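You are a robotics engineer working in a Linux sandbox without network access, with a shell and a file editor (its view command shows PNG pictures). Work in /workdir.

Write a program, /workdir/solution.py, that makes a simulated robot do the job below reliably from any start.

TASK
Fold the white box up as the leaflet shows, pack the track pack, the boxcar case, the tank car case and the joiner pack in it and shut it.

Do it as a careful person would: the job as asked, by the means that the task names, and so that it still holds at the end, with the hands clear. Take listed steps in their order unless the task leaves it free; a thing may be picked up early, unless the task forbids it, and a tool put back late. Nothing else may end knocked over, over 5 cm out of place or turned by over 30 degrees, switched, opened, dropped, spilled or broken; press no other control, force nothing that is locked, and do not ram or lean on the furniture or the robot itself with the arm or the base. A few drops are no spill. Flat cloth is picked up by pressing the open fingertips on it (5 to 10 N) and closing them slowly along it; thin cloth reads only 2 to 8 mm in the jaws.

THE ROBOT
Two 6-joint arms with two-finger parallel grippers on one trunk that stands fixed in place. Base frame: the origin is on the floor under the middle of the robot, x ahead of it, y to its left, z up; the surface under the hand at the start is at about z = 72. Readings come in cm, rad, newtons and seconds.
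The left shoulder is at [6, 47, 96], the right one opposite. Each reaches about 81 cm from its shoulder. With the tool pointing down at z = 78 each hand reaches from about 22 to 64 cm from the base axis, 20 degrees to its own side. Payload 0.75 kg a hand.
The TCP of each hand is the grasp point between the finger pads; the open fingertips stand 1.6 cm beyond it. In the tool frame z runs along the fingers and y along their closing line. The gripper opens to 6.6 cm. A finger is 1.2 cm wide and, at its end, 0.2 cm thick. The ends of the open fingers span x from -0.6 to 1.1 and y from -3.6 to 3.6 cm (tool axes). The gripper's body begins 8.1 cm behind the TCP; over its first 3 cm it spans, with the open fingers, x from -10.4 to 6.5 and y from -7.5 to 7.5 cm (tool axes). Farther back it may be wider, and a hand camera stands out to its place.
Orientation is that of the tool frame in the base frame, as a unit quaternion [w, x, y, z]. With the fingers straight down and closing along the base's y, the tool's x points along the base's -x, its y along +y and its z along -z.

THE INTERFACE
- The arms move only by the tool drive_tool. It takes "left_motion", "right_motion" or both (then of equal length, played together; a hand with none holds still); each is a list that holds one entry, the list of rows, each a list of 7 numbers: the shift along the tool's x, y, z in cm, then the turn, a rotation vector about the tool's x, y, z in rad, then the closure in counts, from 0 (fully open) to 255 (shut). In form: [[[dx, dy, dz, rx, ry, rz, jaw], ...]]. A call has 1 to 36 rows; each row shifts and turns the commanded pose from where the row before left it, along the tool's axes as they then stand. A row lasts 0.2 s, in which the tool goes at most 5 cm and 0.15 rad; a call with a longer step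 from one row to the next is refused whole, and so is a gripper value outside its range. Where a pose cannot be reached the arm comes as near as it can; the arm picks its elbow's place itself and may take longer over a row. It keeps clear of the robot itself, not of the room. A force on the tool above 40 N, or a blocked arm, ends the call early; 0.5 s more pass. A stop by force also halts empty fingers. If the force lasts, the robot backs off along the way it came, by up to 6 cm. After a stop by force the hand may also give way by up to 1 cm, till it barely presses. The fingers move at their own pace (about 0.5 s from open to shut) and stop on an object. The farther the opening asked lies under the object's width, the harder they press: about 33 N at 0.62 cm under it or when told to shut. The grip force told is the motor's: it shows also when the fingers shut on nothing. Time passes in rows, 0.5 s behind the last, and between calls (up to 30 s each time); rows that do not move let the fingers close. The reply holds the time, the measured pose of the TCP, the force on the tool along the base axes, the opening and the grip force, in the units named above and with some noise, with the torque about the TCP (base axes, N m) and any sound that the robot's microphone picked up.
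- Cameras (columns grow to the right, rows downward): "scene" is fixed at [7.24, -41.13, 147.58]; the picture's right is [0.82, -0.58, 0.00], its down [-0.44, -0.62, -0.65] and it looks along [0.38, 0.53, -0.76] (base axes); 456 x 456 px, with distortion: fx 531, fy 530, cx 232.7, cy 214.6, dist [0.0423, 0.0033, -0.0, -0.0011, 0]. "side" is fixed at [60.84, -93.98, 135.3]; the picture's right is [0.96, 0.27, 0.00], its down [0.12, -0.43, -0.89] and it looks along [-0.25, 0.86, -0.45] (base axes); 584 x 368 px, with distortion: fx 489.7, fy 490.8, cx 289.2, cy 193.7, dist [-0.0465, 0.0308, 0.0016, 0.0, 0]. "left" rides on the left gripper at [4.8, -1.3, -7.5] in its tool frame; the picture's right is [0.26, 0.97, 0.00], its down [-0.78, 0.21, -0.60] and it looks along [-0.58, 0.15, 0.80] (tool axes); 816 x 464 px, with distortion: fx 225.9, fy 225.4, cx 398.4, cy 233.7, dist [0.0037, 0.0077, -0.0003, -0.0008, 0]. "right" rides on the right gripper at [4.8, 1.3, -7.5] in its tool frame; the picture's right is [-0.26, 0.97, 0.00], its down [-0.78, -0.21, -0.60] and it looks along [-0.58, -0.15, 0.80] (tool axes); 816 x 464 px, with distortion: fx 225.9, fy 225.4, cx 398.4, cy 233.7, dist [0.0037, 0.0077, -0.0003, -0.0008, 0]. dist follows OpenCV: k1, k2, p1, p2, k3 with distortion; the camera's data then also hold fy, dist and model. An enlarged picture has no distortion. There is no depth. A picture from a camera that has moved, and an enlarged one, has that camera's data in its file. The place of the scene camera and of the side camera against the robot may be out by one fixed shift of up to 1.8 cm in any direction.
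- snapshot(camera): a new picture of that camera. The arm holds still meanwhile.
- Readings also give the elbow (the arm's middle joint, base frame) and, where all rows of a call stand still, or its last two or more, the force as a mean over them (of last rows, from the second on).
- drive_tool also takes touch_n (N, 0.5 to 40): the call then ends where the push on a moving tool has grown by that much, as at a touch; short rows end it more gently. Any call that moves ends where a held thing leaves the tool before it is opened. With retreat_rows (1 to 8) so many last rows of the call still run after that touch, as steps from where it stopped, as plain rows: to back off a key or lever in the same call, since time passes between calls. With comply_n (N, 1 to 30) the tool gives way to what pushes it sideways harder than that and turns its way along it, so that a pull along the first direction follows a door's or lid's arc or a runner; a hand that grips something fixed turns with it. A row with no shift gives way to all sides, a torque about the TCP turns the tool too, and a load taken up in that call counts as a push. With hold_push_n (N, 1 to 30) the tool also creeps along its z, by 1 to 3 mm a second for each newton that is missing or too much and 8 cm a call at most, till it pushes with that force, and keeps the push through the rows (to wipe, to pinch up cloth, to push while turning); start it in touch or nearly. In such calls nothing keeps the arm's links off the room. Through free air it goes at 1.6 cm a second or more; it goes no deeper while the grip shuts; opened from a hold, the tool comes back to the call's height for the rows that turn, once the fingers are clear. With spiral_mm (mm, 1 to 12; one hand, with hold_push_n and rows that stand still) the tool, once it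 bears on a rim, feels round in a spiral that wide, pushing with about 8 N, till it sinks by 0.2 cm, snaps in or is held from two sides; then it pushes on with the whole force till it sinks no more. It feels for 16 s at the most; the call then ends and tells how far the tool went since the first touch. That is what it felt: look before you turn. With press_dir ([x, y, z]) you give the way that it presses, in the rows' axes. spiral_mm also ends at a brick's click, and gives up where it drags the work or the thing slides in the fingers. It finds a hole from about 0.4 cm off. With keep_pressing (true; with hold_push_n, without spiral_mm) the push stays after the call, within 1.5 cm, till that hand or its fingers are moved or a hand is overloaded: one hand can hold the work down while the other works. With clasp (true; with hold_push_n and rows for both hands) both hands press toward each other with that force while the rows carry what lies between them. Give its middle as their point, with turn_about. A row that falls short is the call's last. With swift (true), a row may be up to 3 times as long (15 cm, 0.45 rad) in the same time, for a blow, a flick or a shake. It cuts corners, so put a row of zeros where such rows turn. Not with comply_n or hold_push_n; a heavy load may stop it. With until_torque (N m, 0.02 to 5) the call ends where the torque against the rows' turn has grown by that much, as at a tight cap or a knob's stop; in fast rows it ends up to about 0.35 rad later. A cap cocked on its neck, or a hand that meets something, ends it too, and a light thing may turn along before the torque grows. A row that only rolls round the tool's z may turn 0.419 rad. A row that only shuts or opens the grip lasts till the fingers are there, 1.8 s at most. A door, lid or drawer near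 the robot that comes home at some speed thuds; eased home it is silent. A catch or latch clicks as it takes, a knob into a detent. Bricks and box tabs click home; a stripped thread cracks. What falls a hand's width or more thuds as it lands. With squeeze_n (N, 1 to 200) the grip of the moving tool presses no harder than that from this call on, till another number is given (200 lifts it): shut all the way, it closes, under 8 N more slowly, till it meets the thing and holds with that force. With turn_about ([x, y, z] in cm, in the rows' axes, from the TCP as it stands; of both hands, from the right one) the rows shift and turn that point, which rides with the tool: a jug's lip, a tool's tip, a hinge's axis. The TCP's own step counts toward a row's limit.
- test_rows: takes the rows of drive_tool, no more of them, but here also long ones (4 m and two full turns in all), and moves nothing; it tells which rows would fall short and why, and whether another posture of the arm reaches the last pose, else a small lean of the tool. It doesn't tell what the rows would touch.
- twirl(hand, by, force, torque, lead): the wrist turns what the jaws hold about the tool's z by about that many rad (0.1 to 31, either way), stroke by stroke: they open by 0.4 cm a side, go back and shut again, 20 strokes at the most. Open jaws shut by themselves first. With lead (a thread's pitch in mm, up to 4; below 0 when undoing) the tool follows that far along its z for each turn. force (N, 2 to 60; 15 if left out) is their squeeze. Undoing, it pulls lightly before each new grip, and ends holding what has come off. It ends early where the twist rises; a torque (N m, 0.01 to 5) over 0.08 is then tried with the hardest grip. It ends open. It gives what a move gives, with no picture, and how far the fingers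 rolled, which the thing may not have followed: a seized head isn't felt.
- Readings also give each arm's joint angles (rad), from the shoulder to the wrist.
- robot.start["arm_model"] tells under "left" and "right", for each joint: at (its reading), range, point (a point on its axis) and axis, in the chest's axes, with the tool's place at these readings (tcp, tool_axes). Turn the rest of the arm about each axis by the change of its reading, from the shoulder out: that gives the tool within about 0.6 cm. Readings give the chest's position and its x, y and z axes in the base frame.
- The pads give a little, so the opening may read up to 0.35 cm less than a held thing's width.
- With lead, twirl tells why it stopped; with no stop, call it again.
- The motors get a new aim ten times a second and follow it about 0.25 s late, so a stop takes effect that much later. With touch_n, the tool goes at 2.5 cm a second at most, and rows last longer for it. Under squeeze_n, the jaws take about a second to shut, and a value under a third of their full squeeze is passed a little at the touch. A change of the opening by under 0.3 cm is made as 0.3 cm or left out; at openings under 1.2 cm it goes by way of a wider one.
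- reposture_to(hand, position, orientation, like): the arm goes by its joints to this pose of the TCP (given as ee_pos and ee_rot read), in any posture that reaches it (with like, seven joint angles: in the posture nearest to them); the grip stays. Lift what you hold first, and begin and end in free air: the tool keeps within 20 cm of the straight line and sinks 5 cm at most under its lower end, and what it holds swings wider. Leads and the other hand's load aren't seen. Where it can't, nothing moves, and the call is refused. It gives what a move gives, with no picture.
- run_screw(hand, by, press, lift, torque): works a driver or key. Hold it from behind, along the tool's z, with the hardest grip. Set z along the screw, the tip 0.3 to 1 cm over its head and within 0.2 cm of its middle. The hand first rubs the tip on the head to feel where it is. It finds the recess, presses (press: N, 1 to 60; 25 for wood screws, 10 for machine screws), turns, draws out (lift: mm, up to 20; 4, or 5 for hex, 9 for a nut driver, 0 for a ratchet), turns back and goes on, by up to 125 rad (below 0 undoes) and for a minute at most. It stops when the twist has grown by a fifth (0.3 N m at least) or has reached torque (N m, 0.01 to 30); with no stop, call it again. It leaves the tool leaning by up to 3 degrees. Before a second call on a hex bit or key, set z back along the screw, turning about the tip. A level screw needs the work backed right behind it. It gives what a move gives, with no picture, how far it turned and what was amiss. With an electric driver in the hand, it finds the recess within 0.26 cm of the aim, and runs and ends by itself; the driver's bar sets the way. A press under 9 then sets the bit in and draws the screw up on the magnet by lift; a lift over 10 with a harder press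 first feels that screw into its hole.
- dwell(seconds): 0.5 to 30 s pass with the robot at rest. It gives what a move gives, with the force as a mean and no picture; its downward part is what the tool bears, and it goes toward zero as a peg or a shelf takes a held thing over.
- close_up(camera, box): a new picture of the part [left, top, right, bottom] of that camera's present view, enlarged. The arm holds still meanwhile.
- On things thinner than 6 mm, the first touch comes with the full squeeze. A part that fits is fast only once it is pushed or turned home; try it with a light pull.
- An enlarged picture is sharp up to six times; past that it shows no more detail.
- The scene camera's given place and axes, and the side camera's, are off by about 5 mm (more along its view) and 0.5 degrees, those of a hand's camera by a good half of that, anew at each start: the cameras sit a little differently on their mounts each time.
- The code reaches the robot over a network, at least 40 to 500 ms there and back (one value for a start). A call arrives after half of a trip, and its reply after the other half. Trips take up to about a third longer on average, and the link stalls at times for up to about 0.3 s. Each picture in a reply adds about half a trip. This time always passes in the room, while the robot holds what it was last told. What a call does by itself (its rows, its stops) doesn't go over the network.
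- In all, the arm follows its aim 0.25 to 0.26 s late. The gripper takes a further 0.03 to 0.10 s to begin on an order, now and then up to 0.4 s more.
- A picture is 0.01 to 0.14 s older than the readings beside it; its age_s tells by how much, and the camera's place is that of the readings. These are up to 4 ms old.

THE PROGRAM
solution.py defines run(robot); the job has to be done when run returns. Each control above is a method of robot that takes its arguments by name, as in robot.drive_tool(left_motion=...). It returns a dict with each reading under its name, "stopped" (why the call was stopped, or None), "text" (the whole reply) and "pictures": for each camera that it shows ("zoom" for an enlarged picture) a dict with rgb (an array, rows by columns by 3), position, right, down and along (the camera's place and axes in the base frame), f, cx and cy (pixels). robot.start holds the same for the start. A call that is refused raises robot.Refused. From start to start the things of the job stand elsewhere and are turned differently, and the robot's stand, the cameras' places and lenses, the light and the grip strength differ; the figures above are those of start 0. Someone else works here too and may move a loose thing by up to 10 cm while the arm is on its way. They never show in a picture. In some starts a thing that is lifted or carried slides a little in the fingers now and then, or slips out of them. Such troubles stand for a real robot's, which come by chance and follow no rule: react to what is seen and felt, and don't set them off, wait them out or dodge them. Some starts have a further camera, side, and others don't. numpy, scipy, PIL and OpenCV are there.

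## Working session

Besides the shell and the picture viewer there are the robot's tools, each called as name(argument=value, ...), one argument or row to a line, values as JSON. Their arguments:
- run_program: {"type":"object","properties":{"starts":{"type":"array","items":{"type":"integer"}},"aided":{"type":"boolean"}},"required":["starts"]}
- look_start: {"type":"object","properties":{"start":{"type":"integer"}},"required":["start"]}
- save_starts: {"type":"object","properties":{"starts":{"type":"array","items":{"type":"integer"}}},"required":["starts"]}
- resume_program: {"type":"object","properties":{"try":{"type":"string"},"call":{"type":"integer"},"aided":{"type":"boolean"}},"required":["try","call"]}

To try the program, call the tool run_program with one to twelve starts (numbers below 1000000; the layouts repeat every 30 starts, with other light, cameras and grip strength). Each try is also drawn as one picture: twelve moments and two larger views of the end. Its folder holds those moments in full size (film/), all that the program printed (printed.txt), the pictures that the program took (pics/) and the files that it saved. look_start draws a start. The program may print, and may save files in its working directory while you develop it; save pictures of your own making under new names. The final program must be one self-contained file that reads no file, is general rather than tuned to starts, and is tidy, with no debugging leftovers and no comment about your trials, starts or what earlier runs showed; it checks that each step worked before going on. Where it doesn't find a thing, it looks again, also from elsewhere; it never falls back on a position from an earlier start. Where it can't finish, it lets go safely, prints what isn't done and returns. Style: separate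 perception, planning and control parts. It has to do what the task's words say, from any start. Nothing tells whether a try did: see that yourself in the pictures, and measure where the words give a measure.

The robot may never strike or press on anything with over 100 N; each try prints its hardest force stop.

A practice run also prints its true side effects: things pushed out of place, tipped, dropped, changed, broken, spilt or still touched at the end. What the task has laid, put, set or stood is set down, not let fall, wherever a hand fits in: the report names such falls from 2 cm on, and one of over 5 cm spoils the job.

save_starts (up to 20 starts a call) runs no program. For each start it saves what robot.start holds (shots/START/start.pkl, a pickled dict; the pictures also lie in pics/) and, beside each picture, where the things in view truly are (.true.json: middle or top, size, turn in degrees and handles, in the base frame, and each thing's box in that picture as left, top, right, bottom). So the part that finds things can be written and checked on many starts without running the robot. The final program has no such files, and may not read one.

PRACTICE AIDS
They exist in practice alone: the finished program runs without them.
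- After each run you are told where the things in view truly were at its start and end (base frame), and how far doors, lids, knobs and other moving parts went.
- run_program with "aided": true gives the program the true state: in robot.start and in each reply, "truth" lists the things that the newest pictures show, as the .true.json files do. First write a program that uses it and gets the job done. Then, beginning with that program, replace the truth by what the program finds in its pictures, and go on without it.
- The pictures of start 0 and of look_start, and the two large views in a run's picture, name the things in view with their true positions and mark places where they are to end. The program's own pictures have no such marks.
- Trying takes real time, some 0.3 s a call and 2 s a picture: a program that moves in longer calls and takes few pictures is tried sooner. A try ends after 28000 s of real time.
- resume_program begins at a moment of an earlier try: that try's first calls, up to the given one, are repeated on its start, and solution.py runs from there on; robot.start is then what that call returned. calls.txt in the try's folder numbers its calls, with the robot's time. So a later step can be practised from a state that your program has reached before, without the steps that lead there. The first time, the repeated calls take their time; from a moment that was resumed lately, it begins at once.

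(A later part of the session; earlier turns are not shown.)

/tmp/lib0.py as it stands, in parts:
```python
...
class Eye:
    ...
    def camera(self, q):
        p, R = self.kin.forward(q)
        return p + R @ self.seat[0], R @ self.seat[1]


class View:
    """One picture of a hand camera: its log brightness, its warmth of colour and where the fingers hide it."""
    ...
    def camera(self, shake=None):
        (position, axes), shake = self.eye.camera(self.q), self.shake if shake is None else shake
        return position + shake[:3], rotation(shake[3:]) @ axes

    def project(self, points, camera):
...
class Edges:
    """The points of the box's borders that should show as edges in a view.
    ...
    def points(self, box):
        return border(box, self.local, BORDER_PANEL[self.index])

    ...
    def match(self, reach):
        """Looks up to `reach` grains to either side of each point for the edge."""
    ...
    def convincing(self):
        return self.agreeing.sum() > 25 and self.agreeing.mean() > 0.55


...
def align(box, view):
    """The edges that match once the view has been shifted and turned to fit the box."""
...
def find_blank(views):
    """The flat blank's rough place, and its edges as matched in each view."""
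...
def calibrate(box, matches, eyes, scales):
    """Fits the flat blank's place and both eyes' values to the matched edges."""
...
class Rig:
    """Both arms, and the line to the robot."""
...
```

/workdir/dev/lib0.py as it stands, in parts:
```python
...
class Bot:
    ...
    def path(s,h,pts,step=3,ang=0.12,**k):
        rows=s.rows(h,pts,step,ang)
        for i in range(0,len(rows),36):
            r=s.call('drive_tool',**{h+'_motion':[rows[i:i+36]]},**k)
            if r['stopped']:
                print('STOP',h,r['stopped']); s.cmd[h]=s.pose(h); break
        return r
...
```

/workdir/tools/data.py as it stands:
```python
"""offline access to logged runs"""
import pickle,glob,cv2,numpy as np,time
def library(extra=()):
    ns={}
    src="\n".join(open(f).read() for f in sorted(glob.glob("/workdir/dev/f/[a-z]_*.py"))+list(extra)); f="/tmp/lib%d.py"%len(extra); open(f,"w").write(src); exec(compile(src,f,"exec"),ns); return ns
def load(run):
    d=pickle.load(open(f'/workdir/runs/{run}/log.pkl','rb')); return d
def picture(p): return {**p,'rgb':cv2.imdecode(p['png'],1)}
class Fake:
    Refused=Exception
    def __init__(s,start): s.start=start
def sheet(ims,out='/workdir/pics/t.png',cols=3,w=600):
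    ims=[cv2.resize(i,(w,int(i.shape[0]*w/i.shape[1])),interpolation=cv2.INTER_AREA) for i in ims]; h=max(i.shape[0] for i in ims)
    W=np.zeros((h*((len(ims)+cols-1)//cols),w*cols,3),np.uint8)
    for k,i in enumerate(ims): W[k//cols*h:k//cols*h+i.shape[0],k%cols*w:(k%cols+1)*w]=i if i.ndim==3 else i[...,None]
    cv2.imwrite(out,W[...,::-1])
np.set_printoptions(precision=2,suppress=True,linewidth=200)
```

run_program(
  starts=[14,29,22,17,8],
  aided=true,
)

```text
start 14: the program ran to its end; ended at 786 s after 202 calls; force stops 0; side effects: none; picture: runs/065_start14/film.png
truly, at the start (base frame, cm): white box middle [31.1, 34.9, 72.1], turned -16.0 degrees; track pack middle [41.6, -2.2, 73.5], turned 73.0 degrees; white box inside top [31.2, 35.0, 72.2], turned -16.0 degrees; boxcar case middle [54.9, -6.8, 73.6], turned 74.0 degrees; tank car case middle [48.2, -4.5, 73.6], turned 67.0 degrees; joiner pack middle [35.0, 0.1, 73.6], turned 65.0 degrees; white box right side middle [42.4, 31.7, 72.1], turned to 0.0 degrees (shut 90.0, open 0.0); white box right front ear middle [39.3, 21.0, 72.1], turned to -0.0 degrees (shut 90.0, open 0.0); white box front wall middle [28.1, 24.2, 72.1], turned to -0.0 degrees (shut 90.0, open 0.0); white box wall top middle [27.4, 21.5, 72.1], turned to -0.0 degrees (shut 90.0, open 0.0); white box right back ear middle [45.3, 42.3, 72.1], turned to 0.0 degrees (shut 90.0, open 0.0); white box inner wall middle [26.6, 18.8, 72.1], turned to -0.0 degrees (shut 90.0, open 0.0); white box back wall middle [34.1, 45.6, 72.1], turned to -0.0 degrees (shut 90.0, open 0.0); swap meet box leaflet middle [65.4, 37.9, 85.3], turned -87.0 degrees; white box left side middle [19.9, 38.1, 72.1], turned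 to -0.0 degrees (shut 90.0, open 0.0); white box left front ear middle [16.9, 27.3, 72.1], turned to -0.0 degrees (shut 90.0, open 0.0)
truly, at the end (base frame, cm): white box middle [28.0, 26.6, 72.1], turned -16.0 degrees; track pack middle [41.7, -2.7, 73.5], turned 72.0 degrees; white box inside top [28.0, 26.7, 72.2], turned -16.0 degrees; boxcar case middle [54.8, -7.5, 73.6], turned 73.0 degrees; tank car case middle [48.3, -5.1, 73.6], turned 66.0 degrees; joiner pack middle [35.1, -0.3, 73.6], turned 64.0 degrees; white box lid middle [34.0, 47.5, 72.1], turned to -0.0 degrees (shut 90.0, open 0.0); white box left lid wing middle [23.7, 50.8, 72.1], turned to 0.1 degrees (shut 90.0, open 0.0); white box back wall middle [31.0, 37.2, 72.1], turned to 0.0 degrees (shut 90.0, open 0.0); white box left back ear middle [19.8, 40.3, 72.1], turned to 0.6 degrees (shut 90.0, open 0.0); white box lid flap middle [36.8, 57.4, 72.1], turned to 0.0 degrees (shut 90.0, open 0.0); white box right lid wing middle [44.5, 44.9, 72.1], turned to 0.0 degrees (shut 90.0, open 0.0); white box right back ear middle [42.2, 33.9, 72.1], turned to 0.3 degrees (shut 90.0, open 0.0); white box left side middle [16.7, 29.8, 72.1], turned to 0.4 degrees (shut 90.0, open 0.0); white box right side middle [39.2, 23.3, 72.1], turned to 0.3 degrees (shut 90.0, open 0.0); white box front wall middle [24.9, 15.9, 72.1], turned to -0.0 degrees (shut 90.0, open 0.0)
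truly, parts that move: white box right side turns from 90 (shut) to 0 (open) degrees: 0 at the start, 0 to 0.3 on the way, 0.3 at the end; white box right front ear turns from 90 (shut) to 0 (open) degrees: -0 at the start, -0 to 0.2 on the way, 0.2 at the end; white box front wall turns from 90 (shut) to 0 (open) degrees: -0 at the start, -0 to 0.1 on the way, -0 at the end; white box wall top turns from 90 (shut) to 0 (open) degrees: -0 at the start, -0 to -0 on the way, 0 at the end; white box right back ear turns from 90 (shut) to 0 (open) degrees: 0 at the start, 0 to 0.3 on the way, 0.3 at the end; white box inner wall turns from 90 (shut) to 0 (open) degrees: -0 at the start, -0 to -0 on the way, 0 at the end; white box back wall turns from 90 (shut) to 0 (open) degrees: -0 at the start, -0 to 0.2 on the way, 0 at the end; white box left side turns from 90 (shut) to 0 (open) degrees: -0 at the start, -0 to 0.4 on the way, 0.4 at the end
Trying to find the box: the views of the flat box do not agree
Trying to make room: the board did not come along
Trying to make room: the board did not come along
Trying to make room: the board did not come along
undone []

start 29: the program ran to its end; ended at 506 s after 157 calls; force stops 0; side effects: none; picture: runs/065_start29/film.png
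truly, at the start (base frame, cm): white box middle [42.8, 32.2, 72.1], turned 0.0 degrees; track pack middle [39.5, -4.2, 73.5], turned 49.0 degrees; white box inside top [42.8, 32.3, 72.2], turned 0.0 degrees; boxcar case middle [49.7, -13.7, 73.6], turned 50.0 degrees; tank car case middle [44.6, -9.0, 73.6], turned 43.0 degrees; joiner pack middle [34.4, 0.6, 73.6], turned 41.0 degrees; white box left front ear middle [31.1, 21.1, 72.1], turned to -0.0 degrees (shut 90.0, open 0.0); white box front wall middle [42.8, 21.1, 72.1], turned to -0.0 degrees (shut 90.0, open 0.0); white box wall top middle [42.7, 18.3, 72.1], turned to -0.0 degrees (shut 90.0, open 0.0); white box left side middle [31.1, 32.3, 72.1], turned to -0.0 degrees (shut 90.0, open 0.0); white box inner wall middle [42.7, 15.5, 72.1], turned to 0.0 degrees (shut 90.0, open 0.0); packing board middle [42.1, -6.6, 72.3], turned 47.0 degrees; white box right front ear middle [54.4, 20.9, 72.1], turned to -0.0 degrees (shut 90.0, open 0.0); white box left back ear middle [31.3, 43.3, 72.1], turned to 0.0 degrees (shut 90.0, open 0.0); white box right side middle [54.6, 32.1, 72.1], turned to -0.0 degrees (shut 90.0, open 0.0); white box back wall middle [42.9, 43.3, 72.1], turned to -0.0 degrees (shut 90.0, open 0.0)
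truly, at the end (base frame, cm): white box middle [43.1, 29.3, 72.1], turned -1.0 degrees; track pack middle [39.4, -5.6, 73.5], turned 48.0 degrees; white box inside top [43.1, 29.4, 72.2], turned -1.0 degrees; boxcar case middle [49.5, -15.4, 73.6], turned 49.0 degrees; tank car case middle [44.5, -10.5, 73.6], turned 42.0 degrees; joiner pack middle [34.4, -0.7, 73.6], turned 40.0 degrees; white box left lid wing middle [32.6, 51.6, 72.1], turned to 0.0 degrees (shut 90.0, open 0.0); white box left back ear middle [31.6, 40.4, 72.1], turned to 0.2 degrees (shut 90.0, open 0.0); white box lid middle [43.4, 51.1, 72.1], turned to -0.0 degrees (shut 90.0, open 0.0); white box back wall middle [43.2, 40.4, 72.1], turned to 0.0 degrees (shut 90.0, open 0.0); white box left side middle [31.4, 29.4, 72.1], turned to 0.2 degrees (shut 90.0, open 0.0); white box lid flap middle [43.5, 61.4, 72.1], turned to 0.0 degrees (shut 90.0, open 0.0); white box right lid wing middle [54.2, 51.3, 72.1], turned to 0.0 degrees (shut 90.0, open 0.0); white box right back ear middle [54.9, 40.2, 72.1], turned to 0.3 degrees (shut 90.0, open 0.0); white box left front ear middle [31.3, 18.3, 72.1], turned to 0.2 degrees (shut 90.0, open 0.0); white box right side middle [54.8, 29.2, 72.1], turned to 0.3 degrees (shut 90.0, open 0.0)
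truly, parts that move: white box left front ear turns from 90 (shut) to 0 (open) degrees: -0 at the start, -0 to 0.2 on the way, 0.2 at the end; white box front wall turns from 90 (shut) to 0 (open) degrees: -0 at the start, -0 to -0 on the way, 0 at the end; white box wall top turns from 90 (shut) to 0 (open) degrees: -0 at the start, -0 to -0 on the way, -0 at the end; white box left side turns from 90 (shut) to 0 (open) degrees: -0 at the start, -0 to 0.2 on the way, 0.2 at the end; white box inner wall turns from 90 (shut) to 0 (open) degrees: 0 at the start, 0 to 0 on the way, 0 at the end; white box right front ear turns from 90 (shut) to 0 (open) degrees: -0 at the start, -0 to -0 on the way, 0 at the end; white box left back ear turns from 90 (shut) to 0 (open) degrees: 0 at the start, 0 to 0.2 on the way, 0.2 at the end; white box right side turns from 90 (shut) to 0 (open) degrees: -0 at the start, -0 to 0.3 on the way, 0.3 at the end
Trying to make room: the board did not come along
Trying to make room: the board did not come along
Trying to make room: the board did not come along
undone []

start 22: the program ran to its end; ended at 483 s after 126 calls; force stops 0; side effects: none; picture: runs/065_start22/film.png
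truly, at the start (base frame, cm): white box middle [48.7, 25.7, 72.1], turned 20.0 degrees; track pack middle [55.2, -9.5, 73.5], turned -106.0 degrees; white box inside top [48.7, 25.8, 72.2], turned 20.0 degrees; boxcar case middle [41.9, -5.1, 73.6], turned -105.0 degrees; tank car case middle [48.5, -7.3, 73.6], turned -112.0 degrees; joiner pack middle [61.8, -11.7, 73.6], turned -114.0 degrees; white box left side middle [37.7, 21.6, 72.1], turned to 0.0 degrees (shut 90.0, open 0.0); white box left front ear middle [41.7, 11.2, 72.1], turned to -0.0 degrees (shut 90.0, open 0.0); white box left back ear middle [33.9, 31.9, 72.1], turned to 0.0 degrees (shut 90.0, open 0.0); white box front wall middle [52.6, 15.3, 72.1], turned to -0.0 degrees (shut 90.0, open 0.0); white box back wall middle [44.9, 36.0, 72.1], turned to -0.0 degrees (shut 90.0, open 0.0); white box wall top middle [53.6, 12.6, 72.1], turned to 0.0 degrees (shut 90.0, open 0.0); white box inner wall middle [54.6, 10.0, 72.1], turned to 0.0 degrees (shut 90.0, open 0.0); white box right side middle [59.7, 29.8, 72.1], turned to -0.0 degrees (shut 90.0, open 0.0); white box left lid wing middle [30.9, 42.6, 72.1], turned to 0.0 degrees (shut 90.0, open 0.0); white box lid middle [41.1, 46.1, 72.1], turned to 0.0 degrees (shut 90.0, open 0.0)
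truly, at the end (base frame, cm): white box middle [48.7, 25.7, 72.1], turned 20.0 degrees; track pack middle [55.2, -9.8, 73.5], turned -107.0 degrees; white box inside top [48.7, 25.8, 72.2], turned 20.0 degrees; boxcar case middle [41.9, -5.4, 73.6], turned -106.0 degrees; tank car case middle [48.5, -7.6, 73.6], turned -113.0 degrees; joiner pack middle [61.8, -12.1, 73.6], turned -115.0 degrees; white box left lid wing middle [30.9, 42.6, 72.1], turned to 0.0 degrees (shut 90.0, open 0.0); white box lid middle [41.1, 46.1, 72.1], turned to 0.0 degrees (shut 90.0, open 0.0); white box lid flap middle [37.5, 55.7, 72.1], turned to 0.0 degrees (shut 90.0, open 0.0); white box left back ear middle [33.9, 31.9, 72.1], turned to 0.0 degrees (shut 90.0, open 0.0); white box back wall middle [44.9, 36.0, 72.1], turned to -0.0 degrees (shut 90.0, open 0.0); white box right lid wing middle [51.1, 50.2, 72.1], turned to 0.0 degrees (shut 90.0, open 0.0); white box left side middle [37.7, 21.6, 72.1], turned to 0.0 degrees (shut 90.0, open 0.0); white box right back ear middle [55.8, 40.1, 72.1], turned to 0.0 degrees (shut 90.0, open 0.0); white box right side middle [59.7, 29.8, 72.1], turned to -0.0 degrees (shut 90.0, open 0.0); packing board middle [51.9, -8.7, 72.3], turned -109.0 degrees
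truly, parts that move: white box left side turns from 90 (shut) to 0 (open) degrees: 0 at the start, 0 to 0 on the way, 0 at the end; white box left front ear turns from 90 (shut) to 0 (open) degrees: -0 at the start, -0 to -0 on the way, -0 at the end; white box left back ear turns from 90 (shut) to 0 (open) degrees: 0 at the start, 0 to 0 on the way, 0 at the end; white box front wall turns from 90 (shut) to 0 (open) degrees: -0 at the start, -0 to -0 on the way, -0 at the end; white box back wall turns from 90 (shut) to 0 (open) degrees: -0 at the start, -0 to -0 on the way, -0 at the end; white box wall top turns from 90 (shut) to 0 (open) degrees: 0 at the start, 0 to 0 on the way, 0 at the end; white box inner wall turns from 90 (shut) to 0 (open) degrees: 0 at the start, 0 to 0 on the way, 0 at the end; white box right side turns from 90 (shut) to 0 (open) degrees: -0 at the start, -0 to -0 on the way, -0 at the end
Trying to make room: the board did not come along
Trying to make room: the board did not come along
Trying to make room: the board did not come along
undone []

start 17: the program ran to its end; ended at 300 s after 71 calls; force stops 0; side effects: none; picture: runs/065_start17/film.png
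truly, at the start (base frame, cm): white box middle [48.5, 27.7, 72.1], turned 4.0 degrees; track pack middle [52.8, -4.8, 73.5], turned 9.0 degrees; white box inside top [48.5, 27.8, 72.2], turned 4.0 degrees; boxcar case middle [54.6, -18.7, 73.6], turned 10.0 degrees; tank car case middle [53.7, -11.7, 73.6], turned 3.0 degrees; joiner pack middle [51.8, 2.2, 73.6], turned 1.0 degrees; packing board middle [53.2, -8.3, 72.3], turned 7.0 degrees; white box left front ear middle [37.7, 15.7, 72.1], turned to -0.0 degrees (shut 90.0, open 0.0); white box left side middle [36.8, 26.9, 72.1], turned to -0.0 degrees (shut 90.0, open 0.0); white box inner wall middle [49.7, 11.0, 72.1], turned to 0.0 degrees (shut 90.0, open 0.0); white box front wall middle [49.3, 16.6, 72.1], turned to -0.0 degrees (shut 90.0, open 0.0); white box wall top middle [49.5, 13.8, 72.1], turned to -0.0 degrees (shut 90.0, open 0.0); white box left back ear middle [36.1, 37.8, 72.1], turned to 0.0 degrees (shut 90.0, open 0.0); white box back wall middle [47.7, 38.7, 72.1], turned to -0.0 degrees (shut 90.0, open 0.0); white box right front ear middle [61.0, 17.4, 72.1], turned to -0.0 degrees (shut 90.0, open 0.0); white box right side middle [60.2, 28.5, 72.1], turned to -0.0 degrees (shut 90.0, open 0.0)
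truly, at the end (base frame, cm): white box middle [44.2, 27.9, 72.1], turned 4.0 degrees; track pack middle [52.8, -4.8, 73.5], turned 9.0 degrees; white box inside top [44.2, 28.0, 72.2], turned 4.0 degrees; boxcar case middle [54.6, -18.7, 73.6], turned 10.0 degrees; tank car case middle [53.7, -11.7, 73.6], turned 3.0 degrees; joiner pack middle [51.8, 2.2, 73.6], turned 1.0 degrees; white box left lid wing middle [31.8, 49.2, 72.1], turned to 0.0 degrees (shut 90.0, open 0.0); white box left back ear middle [31.8, 38.0, 72.1], turned to 0.1 degrees (shut 90.0, open 0.0); white box lid middle [42.6, 49.6, 72.1], turned to -0.0 degrees (shut 90.0, open 0.0); white box back wall middle [43.4, 38.9, 72.1], turned to 0.0 degrees (shut 90.0, open 0.0); white box lid flap middle [41.9, 59.8, 72.1], turned to 0.0 degrees (shut 90.0, open 0.0); white box left side middle [32.5, 27.0, 72.1], turned to 0.1 degrees (shut 90.0, open 0.0); white box right lid wing middle [53.4, 50.7, 72.1], turned to 0.1 degrees (shut 90.0, open 0.0); white box right back ear middle [55.0, 39.7, 72.1], turned to 0.2 degrees (shut 90.0, open 0.0); white box left front ear middle [33.4, 15.9, 72.1], turned to -0.0 degrees (shut 90.0, open 0.0); white box right side middle [55.9, 28.7, 72.1], turned to 0.2 degrees (shut 90.0, open 0.0)
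truly, parts that move: white box left front ear turns from 90 (shut) to 0 (open) degrees: -0 at the start, -0 to -0 on the way, -0 at the end; white box left side turns from 90 (shut) to 0 (open) degrees: -0 at the start, -0 to 0.1 on the way, 0.1 at the end; white box inner wall turns from 90 (shut) to 0 (open) degrees: 0 at the start, 0 to 0 on the way, 0 at the end; white box front wall turns from 90 (shut) to 0 (open) degrees: -0 at the start, -0 to -0 on the way, -0 at the end; white box wall top turns from 90 (shut) to 0 (open) degrees: -0 at the start, -0 to -0 on the way, 0 at the end; white box left back ear turns from 90 (shut) to 0 (open) degrees: 0 at the start, 0 to 0.1 on the way, 0.1 at the end; white box back wall turns from 90 (shut) to 0 (open) degrees: -0 at the start, -0 to 0.1 on the way, 0 at the end; white box right front ear turns from 90 (shut) to 0 (open) degrees: -0 at the start, -0 to -0 on the way, -0 at the end
undone []

start 8: the program ran to its end; ended at 550 s after 153 calls; force stops 0; side effects: none; picture: runs/065_start8/film.png
truly, at the start (base frame, cm): white box middle [41.2, 6.9, 72.1], turned -11.0 degrees; track pack middle [45.5, -16.5, 73.7], turned 72.0 degrees; white box inside top [41.2, 7.0, 72.2], turned -11.0 degrees; boxcar case middle [58.6, -21.3, 73.7], turned 73.0 degrees; tank car case middle [52.0, -18.9, 73.8], turned 66.0 degrees; joiner pack middle [38.9, -14.2, 73.8], turned 64.0 degrees; white box left side middle [29.7, 9.1, 72.1], turned to -0.0 degrees (shut 90.0, open 0.0); white box left front ear middle [27.6, -1.8, 72.1], turned to -0.0 degrees (shut 90.0, open 0.0); white box front wall middle [39.1, -3.9, 72.1], turned to -0.1 degrees (shut 90.0, open 0.0); white box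 wall top middle [38.6, -6.7, 72.1], turned to -0.0 degrees (shut 90.0, open 0.0); white box left back ear middle [31.8, 19.9, 72.1], turned to -0.0 degrees (shut 90.0, open 0.0); white box back wall middle [43.3, 17.8, 72.1], turned to 0.0 degrees (shut 90.0, open 0.0); white box inner wall middle [38.0, -9.5, 72.1], turned to -0.0 degrees (shut 90.0, open 0.0); packing board middle [48.8, -17.7, 72.4], turned 70.0 degrees; white box right side middle [52.7, 4.7, 72.1], turned to 0.0 degrees (shut 90.0, open 0.0); white box right front ear middle [50.6, -6.2, 72.1], turned to -0.0 degrees (shut 90.0, open 0.0)
truly, at the end (base frame, cm): white box middle [39.3, 23.4, 72.1], turned 3.0 degrees; track pack middle [49.0, -13.6, 73.5], turned 58.0 degrees; white box inside top [39.2, 23.6, 72.2], turned 3.0 degrees; boxcar case middle [60.6, -21.4, 73.6], turned 59.0 degrees; tank car case middle [54.8, -17.5, 73.6], turned 52.0 degrees; joiner pack middle [43.2, -9.7, 73.6], turned 50.0 degrees; white box left lid wing middle [27.3, 45.0, 72.1], turned to 0.4 degrees (shut 90.0, open 0.0); white box lid middle [38.1, 45.2, 72.1], turned to -0.0 degrees (shut 90.0, open 0.0); white box lid flap middle [37.5, 55.5, 72.1], turned to 0.0 degrees (shut 90.0, open 0.0); white box left back ear middle [27.0, 33.8, 72.1], turned to 0.1 degrees (shut 90.0, open 0.0); white box back wall middle [38.6, 34.5, 72.1], turned to 0.0 degrees (shut 90.0, open 0.0); white box right lid wing middle [48.8, 46.1, 72.1], turned to 0.3 degrees (shut 90.0, open 0.0); white box left side middle [27.6, 22.8, 72.1], turned to 0.1 degrees (shut 90.0, open 0.0); white box right back ear middle [50.3, 35.1, 72.1], turned to 0.2 degrees (shut 90.0, open 0.0); packing board middle [51.9, -15.5, 72.3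], turned 56.0 degrees; white box right side middle [50.9, 24.1, 72.1], turned to 0.2 degrees (shut 90.0, open 0.0)
truly, parts that move: white box left side turns from 90 (shut) to 0 (open) degrees: -0 at the start, -0 to 0.1 on the way, 0.1 at the end; white box left front ear turns from 90 (shut) to 0 (open) degrees: -0 at the start, -0 to -0 on the way, 0 at the end; white box front wall turns from 90 (shut) to 0 (open) degrees: -0.1 at the start, -0.1 to 0 on the way, 0 at the end; white box wall top turns from 90 (shut) to 0 (open) degrees: -0 at the start, -0 to -0 on the way, 0 at the end; white box left back ear turns from 90 (shut) to 0 (open) degrees: -0 at the start, -0 to 0.1 on the way, 0.1 at the end; white box back wall turns from 90 (shut) to 0 (open) degrees: 0 at the start, 0 to 0.2 on the way, 0 at the end; white box inner wall turns from 90 (shut) to 0 (open) degrees: -0 at the start, -0 to -0 on the way, -0 at the end; white box right side turns from 90 (shut) to 0 (open) degrees: 0 at the start, 0 to 0.2 on the way, 0.2 at the end
undone []
```

```bash
cd /workdir; for s in 14 29 22 17 8; do echo "--$s"; cut -c1-210 runs/065_start$s/diag.txt | grep -v "^#.* spot [tbj][rao][anxi]" ; done; cat tools/dump.py
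```

```text
--14
#0 t0 == find the box 
#56 t233 TROUBLE Trouble('the views of the flat box do not agree') ['survey:2485', 'survey:1782']
#56 t233 afresh
#57 t238 == find the box 1
#114 t487 survey [ 31.55  34.66 -16.31] [ 31.1  34.9 -16. ] edge 16.9 wall 89.0 [56.8 38.   2.5] {'boar': [45.0, -3.9, -19.5], 'trac': [41.7, -2.6, 72.0], 'boxc': [54.8, -7.4, 74.5], 'tank': [48.1, -5.1, 67.0],
#114 t487 == make room 
#130 t559 TROUBLE Trouble('the board did not come along') ['make_room:2159']
#130 t559 afresh
#137 t584 obs 0 l 2 cpu2  x 31.5(+0.0) y 34.7(+0.1) yaw -16.3(+0.0)  
#137 t584 == make room 1
#152 t629 TROUBLE Trouble('the board did not come along') ['make_room:2159']
#152 t629 afresh
#159 t653 obs 1 l 2 cpu1  x 31.5(+0.0) y 34.7(+0.1) yaw -16.3(+0.1)  
#159 t653 == make room 2
#176 t700 TROUBLE Trouble('the board did not come along') ['make_room:2159']
#176 t700 afresh
#183 t723 obs 2 l 2 cpu1  x 31.5(+0.0) y 34.7(+0.0) yaw -16.3(+0.1)  
#183 t723 == make room 3
#183 t723 == arr 
#183 t723 shift [ 31.57  34.71 -16.24] [ 27.5   25.5  -16.24]
#183 t723 drag False
#195 t752 obs 3 l 2 cpu2  x 28.4(-0.0) y 26.4(-0.0) yaw -16.3(-0.2)  
#202 t785 END []
--29
#0 t0 == find the box 
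#57 t222 survey [42.58 32.71  0.33] [42.8 32.2  0. ] edge 21.4 wall 84.5 [68.08 31.    1.5 ] {'boar': [42.4, -6.2, -42.0], 'trac': [39.7, -3.8, 50.0], 'boxc': [50.2, -13.2, 51.5], 'tank': [44.8, -8.5, 44.5], 'j
#57 t222 == make room 
#79 t304 TROUBLE Trouble('the board did not come along') ['make_room:2159']
#79 t304 afresh
#84 t319 obs 0 l 2 cpu1  x 42.6(+0.1) y 32.7(+0.0) yaw 0.3(-0.1)  
#84 t319 == make room 1
#108 t388 TROUBLE Trouble('the board did not come along') ['make_room:2159']
#108 t388 afresh
#115 t408 obs 1 l 2 cpu1  x 42.6(+0.1) y 32.7(+0.0) yaw 0.3(-0.1)  
#115 t408 == make room 2
#137 t456 TROUBLE Trouble('the board did not come along') ['make_room:2159']
#137 t456 afresh
#143 t474 obs 2 l 2 cpu1  x 42.6(+0.1) y 32.7(+0.0) yaw 0.3(-0.1)  
#143 t474 == make room 3
#143 t474 == arr 
#143 t474 shift [42.66 32.74  0.22] [42.5  28.5   0.22]
#143 t474 drag False
#155 t497 obs 3 l 2 cpu1  x 42.9(-0.0) y 29.8(+0.1) yaw -0.7(+1.0)  
#157 t506 END []
--22
#0 t0 == find the box 
#57 t243 survey [48.46 26.42 21.11] [48.7 25.7 20. ] edge 31.4 wall 79.5 [75.71 27.   -1.  ] {'boar': [52.1, -7.8, -17.3], 'trac': [55.3, -8.7, 74.5], 'boxc': [42.0, -4.6, 75.0], 'tank': [48.4, -6.7, 67.5], 'jo
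#57 t243 == make room 
#71 t305 TROUBLE Trouble('the board did not come along') ['make_room:2159']
#71 t305 afresh
#77 t330 obs 0 l 2 cpu1  x 48.5(+0.0) y 26.4(+0.0) yaw 21.1(-0.0)  
#77 t330 == make room 1
#94 t377 TROUBLE Trouble('the board did not come along') ['make_room:2159']
#94 t377 afresh
#100 t402 obs 1 l 2 cpu1  x 48.5(+0.0) y 26.4(+0.0) yaw 21.1(-0.0)  
#100 t402 == make room 2
#117 t448 TROUBLE Trouble('the board did not come along') ['make_room:2159']
#117 t448 afresh
#124 t474 obs 2 l 2 cpu1  x 48.5(+0.0) y 26.4(+0.0) yaw 21.1(-0.0)  
#124 t474 == make room 3
#124 t474 == arr 
#126 t482 END []
--17
#0 t0 == find the box 
#56 t224 survey [48.31 27.89  4.19] [48.5 27.7  4. ] edge 26.6 wall 79.0 [71.81 18.    3.5 ] {'boar': [53.0, -8.2, -82.5], 'trac': [52.5, -4.7, 9.3], 'boxc': [54.4, -18.5, 11.0], 'tank': [53.4, -11.6, 6.0], 'jo
#56 t224 == make room 
#56 t224 == arr 
#56 t224 shift [48.31 27.89  4.19] [43.   28.    4.19]
#58 t267 drag False
#69 t290 obs 0 l 2 cpu1  x 44.0(-0.1) y 28.1(+0.0) yaw 4.2(+0.3)  
#71 t300 END []
--8
#0 t0 == find the box 
#56 t236 survey [ 41.58   6.64 -11.67] [ 41.2   6.9 -11. ] edge 22.1 wall 74.0 [61.83 23.    1.  ] {'boar': [48.9, -18.1, -20.5], 'trac': [45.6, -16.9, 71.2], 'boxc': [58.7, -21.8, 71.5], 'tank': [52.1, -19.4, 
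#56 t236 == make room 
#56 t236 == arr 
#56 t236 shift [ 41.58   6.64 -11.67] [ 41.    18.5  -11.67]
#58 t274 drag True
#78 t325 obs 0 l 2 cpu9  x 42.3(-0.0) y 10.0(+0.1) yaw -6.7(-0.3)  
#87 t356 shift [42.32 10.15 -7.02] [42.5  19.   -7.02]
#88 t365 drag True
#109 t417 obs 1 l 2 cpu7  x 42.9(-0.0) y 12.7(+0.1) yaw -3.7(-0.2)  
#119 t450 shift [42.83 12.79 -3.84] [38.5  24.   -3.84]
#120 t460 drag True
#142 t514 obs 2 l 2 cpu1  x 39.9(-0.1) y 23.2(+0.2) yaw 2.3(+0.2)  
#153 t550 END []
"""dump.py run first last : calibrated fingertip in the box frame, force, width"""
import sys; sys.path.insert(0,'/workdir/tools')
from data import *
import re
L=library(); globals().update(L)
def arms_of(d):
    st=dict(d['start']); st['pictures']={c:{**p,'rgb':None} for c,p in st['pictures'].items()}
    rig=Rig(Fake(st)); S=d['states'][0]
    for a in rig.arms: a.eye.mount=S['arms'][a.name]['mount']; a.eye.learn(S['arms'][a.name]['values']); a.eye.grey=S['arms'][a.name]['grey']
    return rig
def box_at(d,n):
    c=[o for o in d['obs'] if o['n1']<=n and (o['got'] or o['true'])]
    s=(c[-1]['got'] or c[-1]['true']) if c else d['states'][0]['box']
    return Box(s['x'],s['y'],s['yaw'],s)
def dump(run,idx,d=None):
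    d=d or load(run); rig=arms_of(d); box=box_at(d,idx[0]); print(run,'box',box.place)
    for i in idx:
        l=d['log'][i-1]; r=l['reply']
        if 't' not in r: continue
        rig.reply=r
        for a in rig.arms:
            if a.name+'_motion' not in l['args'] and l['name']=='drive_tool': continue
            p,R=a.pose(); z=R[:,2]@box.R; n=len(l['args'].get(a.name+'_motion',[[]])[0])
            note=r['stopped'] or ''
            m=re.search(r'[^.]*out of reach[^\n]*',r['text']); note+=m[0][:200] if m else ''
            print(i,a.name[0],'r%d'%n,box.local(p).round(2),'lean %.0f %.0f'%tuple(np.degrees(np.arcsin(z[:2]))),'F',(np.array(r[a.name+'_force'])@box.R).round(),'w',r[a.name+'_grip_width'],r[a.name+'_finger_force'],l['args'].get('squeeze_n',''),note[:230],''.join(re.findall('heard.*',r['text'])))
if __name__=='__main__':
    dump(sys.argv[1],range(int(sys.argv[2]),int(sys.argv[3])+1))
```

```bash
cd /workdir && python3 tools/dump.py 065_start29 58 70 | cut -c1-150; python3 tools/dump.py 065_start22 58 64 | cut -c1-150;  python3 tools/dump.py 065_start8 57 73 | cut -c1-150; grep "spot board" runs/065_start{8,29,22}/diag.txt | cut -c1-150
```

```text
065_start29 box [42.58 32.71  0.33]
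58 r r33 [ -0.26 -47.59   6.72] lean 0 -0 F [-6. -6.  1.] w 6.6 0.0   
59 r r3 [ -0.22 -47.44   2.37] lean 0 0 F [1. 1. 3.] w 6.6 0.0   
60 r r1 [ -0.21 -47.67   1.89] lean -0 -0 F [-7. -5.  3.] w 6.6 0.1   
61 r r1 [  0.04 -47.52   2.  ] lean 0 0 F [-2. -3. -3.] w 6.6 0.2   
62 r r2 [ -0.3  -47.72   0.63] lean -1 -1 F [-6. -6. 20.] w 6.6 0.0   
63 r r7 [ -0.82 -49.35   0.65] lean 1 1 F [ 6. 12.  6.] w 6.56 0.2   
64 r r4 [ -0.12 -50.96   5.92] lean -0 -1 F [ 0. -2. -4.] w 6.6 0.0   
65 r r22 [  5.3  -36.65  16.09] lean 7 44 F [-7. -4. -1.] w 6.6 0.0   
67 r r12 [ -0.88 -42.84   9.44] lean -4 24 F [ 9.  5. -3.] w 6.6 0.0   
69 r r36 [ -1.53 -39.35  12.6 ] lean 12 2 F [-6. -8. -1.] w 6.6 0.1   
70 r r18 [ -0.83 -36.68  16.22] lean 25 -3 F [-5. -8.  0.] w 6.6 0.0   
065_start22 box [48.46 26.42 21.11]
58 r r36 [-11.69 -41.27   8.29] lean 0 10 F [-14.  -2.   1.] w 6.59 0.1   
59 r r9 [-10.56 -39.97   6.29] lean -0 -0 F [-15.  -4.   2.] w 6.59 0.0   
60 r r3 [-10.47 -39.91   2.01] lean 0 -0 F [-0.  1.  2.] w 6.59 0.0   
61 r r2 [-10.79 -40.03   0.62] lean -1 -0 F [-8. -2. 19.] w 6.51 0.1   
62 r r7 [-11.91 -41.5    0.6 ] lean 0 0 F [10.  6.  7.] w 6.59 0.0   
63 r r4 [-11.7  -43.48   6.18] lean -0 -0 F [-1. -0. -4.] w 6.59 0.1   
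64 r r12 [ -8.08 -35.79  15.55] lean 7 23 F [ 1.  1. -4.] w 6.59 0.1   
065_start8 box [ 41.58   6.64 -11.67]
57 r r36 [ -4.05 -42.72  24.01] lean -3 8 F [-2. -1. -3.] w 6.6 0.0   
58 r r10 [ -3.58 -44.12  25.25] lean 1 -0 F [ 0.  0. -1.] w 6.6 0.0   
59 l r36 [ 0.07 11.92 12.24] lean 0 -0 F [-9.  4.  1.] w 6.6 0.0   
60 l r10 [0.06 4.93 5.97] lean -0 -0 F [-4.  2.  3.] w 6.6 0.1   
62 l r3 [0.1  4.85 1.64] lean -0 -0 F [0. 0. 4.] w 6.6 0.1   
63 l r1 [0.06 4.98 1.4 ] lean 0 0 F [ 2. -0.  2.] w 6.6 0.1   
64 l r1 [-0.21  5.14  1.27] lean -0 0 F [ 9. -5. -3.] w 6.6 0.1   
65 l r2 [-0.34  5.21  0.18] lean -1 0 F [-7.  7. 17.] w 6.51 0.0   
66 r r36 [ 20.29 -30.18   6.7 ] lean 0 -0 F [-6. -4.  2.] w 6.6 0.2   
67 r r3 [ 20.35 -30.29   2.26] lean 0 -0 F [1. 1. 3.] w 6.6 0.0   
68 r r1 [ 20.14 -30.3    1.85] lean 0 0 F [ 8.  6. -3.] w 6.6 0.0   
69 r r1 [ 20.07 -30.22   2.02] lean 0 -0 F [-3. -2. -3.] w 6.6 0.1   
70 r r2 [ 19.91 -30.32   0.53] lean -0 -0 F [-4. -3. 17.] w 6.6 0.1   
71 l r13 [-3.22 15.09  0.22] lean 0 -0 F [ 7. -9.  6.] w 6.51 0.1   
72 l r1 [-3.26 16.66  1.55] lean -1 0 F [ 5. -2. -6.] w 6.6 0.1   
73 r r4 [ 19.84 -29.99   6.13] lean -0 -0 F [-1.  1. -6.] w 6.6 0.2   
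runs/065_start8/diag.txt:#83 t347 spot board  2 0.61 0.0  [ 50.3 -17.  -27. ] err [ -0.   -0.  -89.3] z [72.0, 72.9] tilt 1
runs/065_start8/diag.txt:#115 t442 spot board  2 0.60 0.0  [ 51.3 -16.3 -31. ] err [ -0.1   0.  -89.3] z [72.0, 72.8] tilt 1
runs/065_start8/diag.txt:#147 t528 spot board  2 0.37 0.0  [ 51.8 -15.9 -34.5] err [ -0.2  -0.  -89.8] z [72.0, 72.6] tilt 0
runs/065_start29/diag.txt:#68 t274 spot board UNSEEN 2 0.42 0.0  [ 42.4  -6.2 -42. ] err [  0.4   1.  -88.3] z [72.0, 72.6] tilt 0
runs/065_start29/diag.txt:#75 t293 spot board  3 0.53 0.0  [ 42.2  -7.3 -43. ] err [  0.3  -0.1 -89.3] z [72.0, 72.6] tilt 0
runs/065_start29/diag.txt:#96 t351 spot board UNSEEN 2 0.53 0.0  [ 42.2  -7.3 -43. ] err [  0.3   0.1 -89.3] z [72.0, 72.6] tilt 0
runs/065_start29/diag.txt:#103 t371 spot board  3 0.53 0.0  [ 42.2  -7.5 -43. ] err [  0.3  -0.1 -89.3] z [72.0, 72.6] tilt 0
runs/065_start29/diag.txt:#127 t438 spot board UNSEEN 2 0.53 0.0  [ 42.2  -7.5 -43. ] err [  0.2  -0.  -89.3] z [72.0, 72.6] tilt 0
runs/065_start29/diag.txt:#133 t449 spot board  3 0.60 0.0  [ 42.3  -7.7 -43. ] err [  0.4  -0.2 -89.3] z [72.0, 72.6] tilt 0
runs/065_start22/diag.txt:#67 t298 spot board  2 0.41 0.0  [ 52.1  -7.8 -18. ] err [-0.2 -0.1 88.9] z [72.0, 72.6] tilt 0
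runs/065_start22/diag.txt:#90 t369 spot board  2 0.51 0.0  [ 52.1  -7.9 -18. ] err [-0.3 -0.1 88.9] z [72.0, 72.6] tilt 0
runs/065_start22/diag.txt:#113 t440 spot board  2 0.42 0.0  [ 52.1  -8.  -18. ] err [-0.2 -0.1 89.9] z [72.0, 72.6] tilt 0
```

View /workdir/runs/065_start8/film.png

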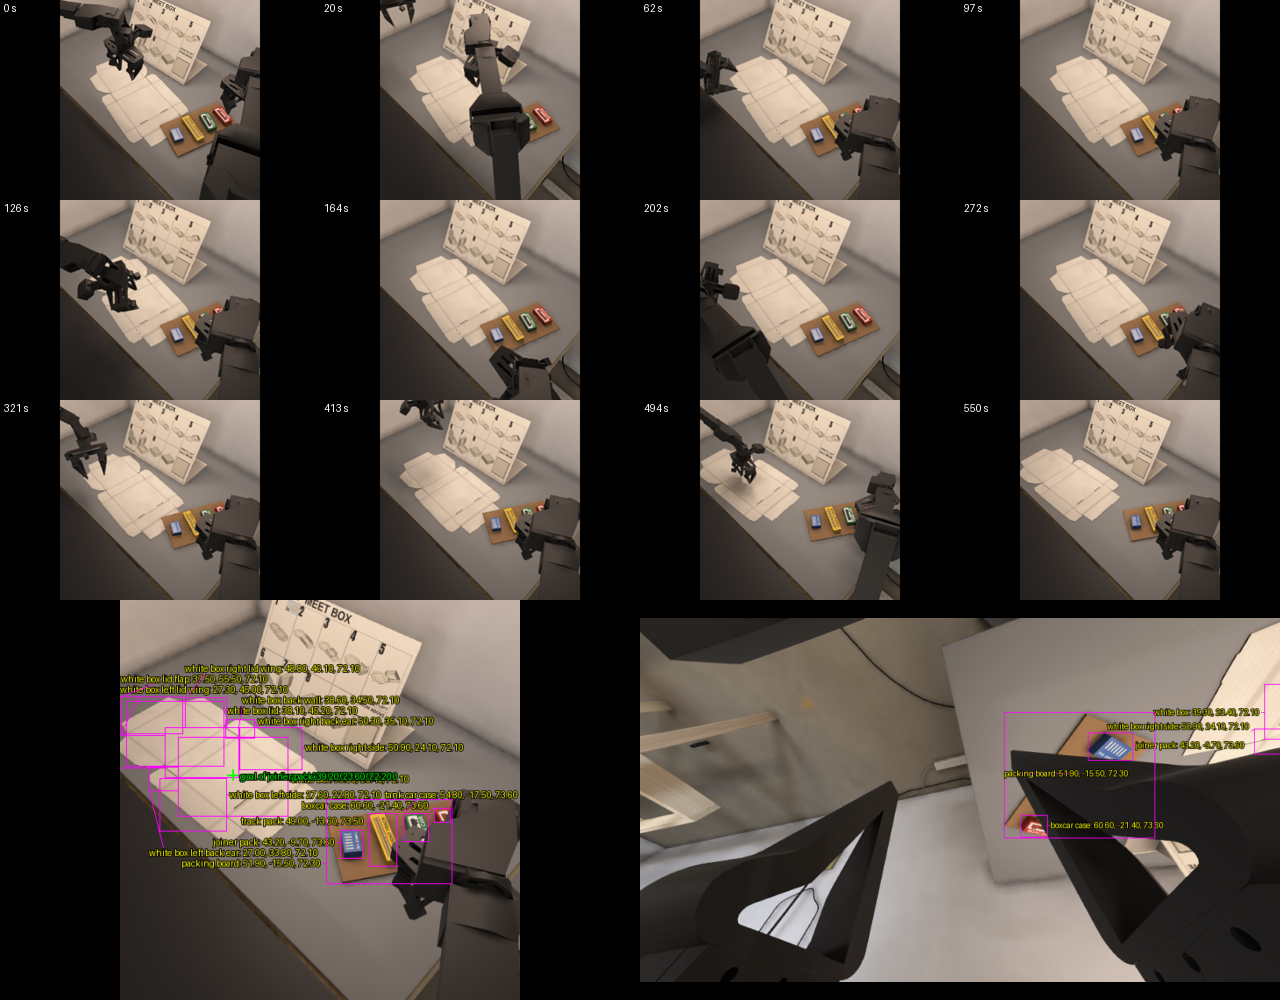

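```bash
cd /workdir && cat tools/data.py; cat > /tmp/t4.py <<'E'
import sys; sys.path.insert(0,'/workdir/tools')
from data import *
L=library(); globals().update(L)
np.set_printoptions(precision=2,suppress=True,linewidth=200)
run=sys.argv[1]; d=load(run)
print([ (i+1,list(l['pics'])[0][0]) for i,l in enumerate(d['log'][:60]) if l['name']=='snapshot'])
E
python3 /tmp/t4.py 065_start14; ls dev/v*.py; grep -n "class View" -B2 -A60 dev/f/b_perception.py | head -150
```

```text
"""offline access to logged runs"""
import pickle,glob,cv2,numpy as np,time
def library(extra=()):
    ns={}
    src="\n".join(open(f).read() for f in sorted(glob.glob("/workdir/dev/f/[a-z]_*.py"))+list(extra)); f="/tmp/lib%d.py"%len(extra); open(f,"w").write(src); exec(compile(src,f,"exec"),ns); return ns
def load(run):
    d=pickle.load(open(f'/workdir/runs/{run}/log.pkl','rb')); return d
def picture(p): return {**p,'rgb':cv2.imdecode(p['png'],1)}
class Fake:
    Refused=Exception
    def __init__(s,start): s.start=start
def sheet(ims,out='/workdir/pics/t.png',cols=3,w=600):
    ims=[cv2.resize(i,(w,int(i.shape[0]*w/i.shape[1])),interpolation=cv2.INTER_AREA) for i in ims]; h=max(i.shape[0] for i in ims)
    W=np.zeros((h*((len(ims)+cols-1)//cols),w*cols,3),np.uint8)
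    for k,i in enumerate(ims): W[k//cols*h:k//cols*h+i.shape[0],k%cols*w:(k%cols+1)*w]=i if i.ndim==3 else i[...,None]
    cv2.imwrite(out,W[...,::-1])
np.set_printoptions(precision=2,suppress=True,linewidth=200)
[(4, 'l'), (5, 'r'), (7, 'l'), (8, 'r'), (10, 'l'), (11, 'r'), (15, 'l'), (17, 'l'), (20, 'l'), (23, 'l'), (26, 'l'), (29, 'l'), (31, 'l'), (34, 'l'), (38, 'r'), (41, 'r'), (43, 'r'), (46, 'r'), (49, 'r'), (52, 'r'), (54, 'r'), (56, 'r')]
dev/v1.py
dev/v10.py
dev/v11.py
dev/v12.py
dev/v13.py
dev/v14.py
dev/v2.py
dev/v3.py
dev/v4.py
dev/v5.py
dev/v6.py
dev/v7.py
dev/v8.py
dev/v9.py
43-
44-
45:class View:
46-    """One picture of a hand camera: its log brightness, its warmth of colour and where the fingers hide it."""
47-
48-    def __init__(self, picture, eye, width):
49-        self.picture, self.eye, self.q = picture, eye, eye.joints(picture)
50-        self.rgb = cv2.GaussianBlur(picture['rgb'].astype(np.float32), (0, 0), 0.8)
51-        self.light = np.log(self.rgb.mean(2) + 5)
52-        self.warmth = cv2.GaussianBlur(np.log((self.rgb[..., 0] + 15) / (self.rgb[..., 2] + 15)), (0, 0), 1.0)
53-        self.broad = cv2.GaussianBlur(self.light, (0, 0), 2.0)
54-        hidden = np.zeros(self.light.shape, np.uint8)
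55-        for side in (1, -1):
56-            pixels = self.project((FINGER + [0, width / 2, 0]) * [1, side, 1], eye.seat)
57-            cv2.fillConvexPoly(hidden, cv2.convexHull(pixels.clip(-3000, 3000).astype(np.int32)), 1)
58-        self.fingers = cv2.dilate(hidden, np.ones((13, 13), np.uint8)) > 0
59-        self.free = ~self.fingers & (cv2.erode(self.light, np.ones((3, 3), np.uint8)) > np.log(50))
60-        self.free[[0, -1]] = self.free[:, [0, -1]] = False
61-        self.shake = np.zeros(6)
62-
63-    def camera(self, shake=None):
64-        (position, axes), shake = self.eye.camera(self.q), self.shake if shake is None else shake
65-        return position + shake[:3], rotation(shake[3:]) @ axes
66-
67-    def project(self, points, camera):
68-        d, lens = (points - camera[0]) @ camera[1], self.picture
69-        depth = np.maximum(d[..., 2], 0.01)
70-        x, y = np.clip(d[..., 0] / depth, -9, 9), np.clip(d[..., 1] / depth, -9, 9)
71-        k1, k2, p1, p2, k3 = lens.get('dist', np.zeros(5))
72-        r2 = np.minimum(x * x + y * y, 6)
73-        gain = 1 + r2 * (k1 + r2 * (k2 + r2 * k3))
74-        return np.stack([lens['cx'] + lens['f'] * (x * gain + 2 * p1 * x * y + p2 * (r2 + 2 * x * x)),
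75-                         lens['cy'] + lens.get('fy', lens['f']) * (y * gain + p1 * (r2 + 2 * y * y) + 2 * p2 * x * y)], -1)
76-
77-    @staticmethod
78-    def pick(image, pixels):
79-        """The image's values at the nearest pixels."""
80-        height, width = image.shape[:2]
81-        return image[(pixels[..., 1] + 0.5).clip(0, height - 1).astype(int), (pixels[..., 0] + 0.5).clip(0, width - 1).astype(int)]
82-
83-    @staticmethod
84-    def blend(image, pixels):
85-        """The image's values between pixels, for a two-dimensional array of them."""
86-        if not pixels.size:
87-            return np.zeros(pixels.shape[:2])
88-        return cv2.remap(image, pixels.astype(np.float32), None, cv2.INTER_LINEAR, borderMode=cv2.BORDER_REPLICATE)
89-
90-
91-def border_samples(spacing=0.6):
92-    """Points along every panel's border: the panel's number, the point and the way out of the panel."""
93-    samples = []
94-    for number, (_, _, _, outline) in enumerate(PANELS.values()):
95-        corners = np.c_[outline, np.zeros(len(outline))]
96-        sense = np.sign(np.cross(corners, np.roll(corners, -1, 0))[:, 2].sum())
97-        for a, b in zip(corners, np.roll(corners, -1, 0)):
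98-            count = int(np.linalg.norm(b - a) / spacing)
99-            samples += [(number, a + (b - a) * (i + 0.5) / count, sense * cross(unit(b - a), Z)) for i in range(count)]
100-    return [np.array(column) for column in zip(*samples)]
101-
102-
103-def panel_map():
104-    """The flat blank as a raster of panel numbers, 20 cells to the cm, with its origin in the middle."""
105-    cells = np.full((1600, 1600), 255, np.uint8)
```

```bash
cd /workdir && cat > tools/surv.py <<'E'
"""replay of the survey's calibration: surv.py run [first snapshot number]"""
import sys; sys.path.insert(0,'/workdir/tools')
from data import *
L=library(); globals().update(L)
def replay(run,k0=0,show=False):
    d=load(run); st=dict(d['start']); snaps=[l for l in d['log'] if l['name']=='snapshot'][k0:k0+22]
    st['pictures']={c:{**p,'rgb':None} for c,p in st['pictures'].items()}
    rig=Rig(Fake(st)); E={a.name:a.eye for a in rig.arms}; eyes=list(E.values())
    V=lambda l:[View(picture(p),E[c],6.59) for c,p in l['pics'].items()][0]
    views=[V(l) for l in snaps[:6]]
    box,matches=find_blank(views); print(run,box.place,[(e.agreeing.sum(),round(e.agreeing.mean(),2)) for e in matches])
    matches=[e for e in matches if e.convincing()]; box=calibrate(box,matches,eyes,(8,3,1,1))
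    for l in snaps[6:]:
        views.append(V(l)); e=align(box,views[-1]); print(list(l['pics'])[0][0],e.agreeing.sum(),round(e.agreeing.mean(),2),end='; ')
        if e.convincing(): matches.append(e)
        box=calibrate(box,matches,eyes,(3,1))
    for reach in (3,2):
        matches=[Edges(box,v).match(reach) for v in views]; box=calibrate(box,matches,eyes,(0.7,))
    print('\n',box.place,[('lr'[eyes.index(e.view.eye)],int(e.agreeing.sum()),len(e.agreeing)) for e in matches])
    if show:
        ims=[]
        for e in matches:
            im=e.view.picture['rgb'].copy()
            for px,ok in zip(e.view.project(e.points(box),e.view.camera()),e.agreeing): cv2.circle(im,tuple(np.round(px).astype(int)),3,(0,255,0) if ok else (255,0,0),-1)
            if e.view.eye is E[show]: ims.append(im)
        sheet(ims,cols=3,w=480)
if __name__=='__main__': replay(sys.argv[1],int(sys.argv[2]),sys.argv[3] if len(sys.argv)>3 else False)
E
python3 tools/surv.py 065_start14 0 right 2>&1 | sed 's/np.int64//g; s/np.float64//g'; python3 tools/surv.py 065_start14 22 | sed 's/np.int64//g; s/np.float64//g'
```

```text
/workdir/tools/surv.py:11: RuntimeWarning: Mean of empty slice.
  box,matches=find_blank(views); print(run,box.place,[(e.agreeing.sum(),round(e.agreeing.mean(),2)) for e in matches])
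numpy/_core/_methods.py:144: RuntimeWarning: invalid value encountered in scalar divide
  ret = ret.dtype.type(ret / rcount)
065_start14 [ 31.   39.5 -16. ] [((137), (0.99)), ((6), (0.55)), ((89), (0.98)), ((164), (0.72)), ((154), (0.99)), ((0), (nan))]
l 157 1.0; l 158 0.98; l 156 0.99; l 140 0.97; l 128 0.98; l 210 1.0; l 192 0.99; l 135 0.99; r 19 0.1; r 34 0.13; r 62 0.24; r 17 0.07; r 38 0.21; r 4 0.03; r 22 0.12; r 57 0.22; 
 [ 32.54  36.73 -11.57] [('l', 139, 139), ('r', 0, 0), ('l', 90, 92), ('r', 154, 226), ('l', 155, 155), ('r', 0, 0), ('l', 156, 156), ('l', 141, 163), ('l', 156, 157), ('l', 139, 144), ('l', 121, 131), ('l', 210, 211), ('l', 191, 192), ('l', 129, 137), ('r', 22, 205), ('r', 17, 259), ('r', 22, 260), ('r', 3, 260), ('r', 5, 179), ('r', 1, 139), ('r', 11, 173), ('r', 28, 261)]
065_start14 [ 31.   39.5 -20. ] [((152), (0.99)), ((46), (1.0)), ((92), (0.99)), ((220), (0.99)), ((138), (1.0)), ((0), (nan))]
l 151 1.0; l 159 0.99; l 145 0.99; l 240 1.0; l 194 1.0; l 146 0.97; l 155 0.97; l 150 0.97; r 244 0.95; r 150 0.99; r 156 0.96; r 169 1.0; r 148 0.94; r 150 0.91; r 135 0.99; r 191 0.98; 
 [ 31.55  34.66 -16.31] [('l', 153, 153), ('r', 45, 45), ('l', 92, 92), ('r', 219, 221), ('l', 137, 137), ('r', 0, 0), ('l', 151, 151), ('l', 154, 162), ('l', 145, 146), ('l', 239, 241), ('l', 191, 195), ('l', 138, 150), ('l', 153, 157), ('l', 150, 155), ('r', 244, 256), ('r', 150, 151), ('r', 156, 162), ('r', 169, 169), ('r', 150, 157), ('r', 139, 166), ('r', 133, 135), ('r', 189, 195)]/workdir/tools/surv.py:11: RuntimeWarning: Mean of empty slice.
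  box,matches=find_blank(views); print(run,box.place,[(e.agreeing.sum(),round(e.agreeing.mean(),2)) for e in matches])
numpy/_core/_methods.py:144: RuntimeWarning: invalid value encountered in scalar divide
  ret = ret.dtype.type(ret / rcount)
```

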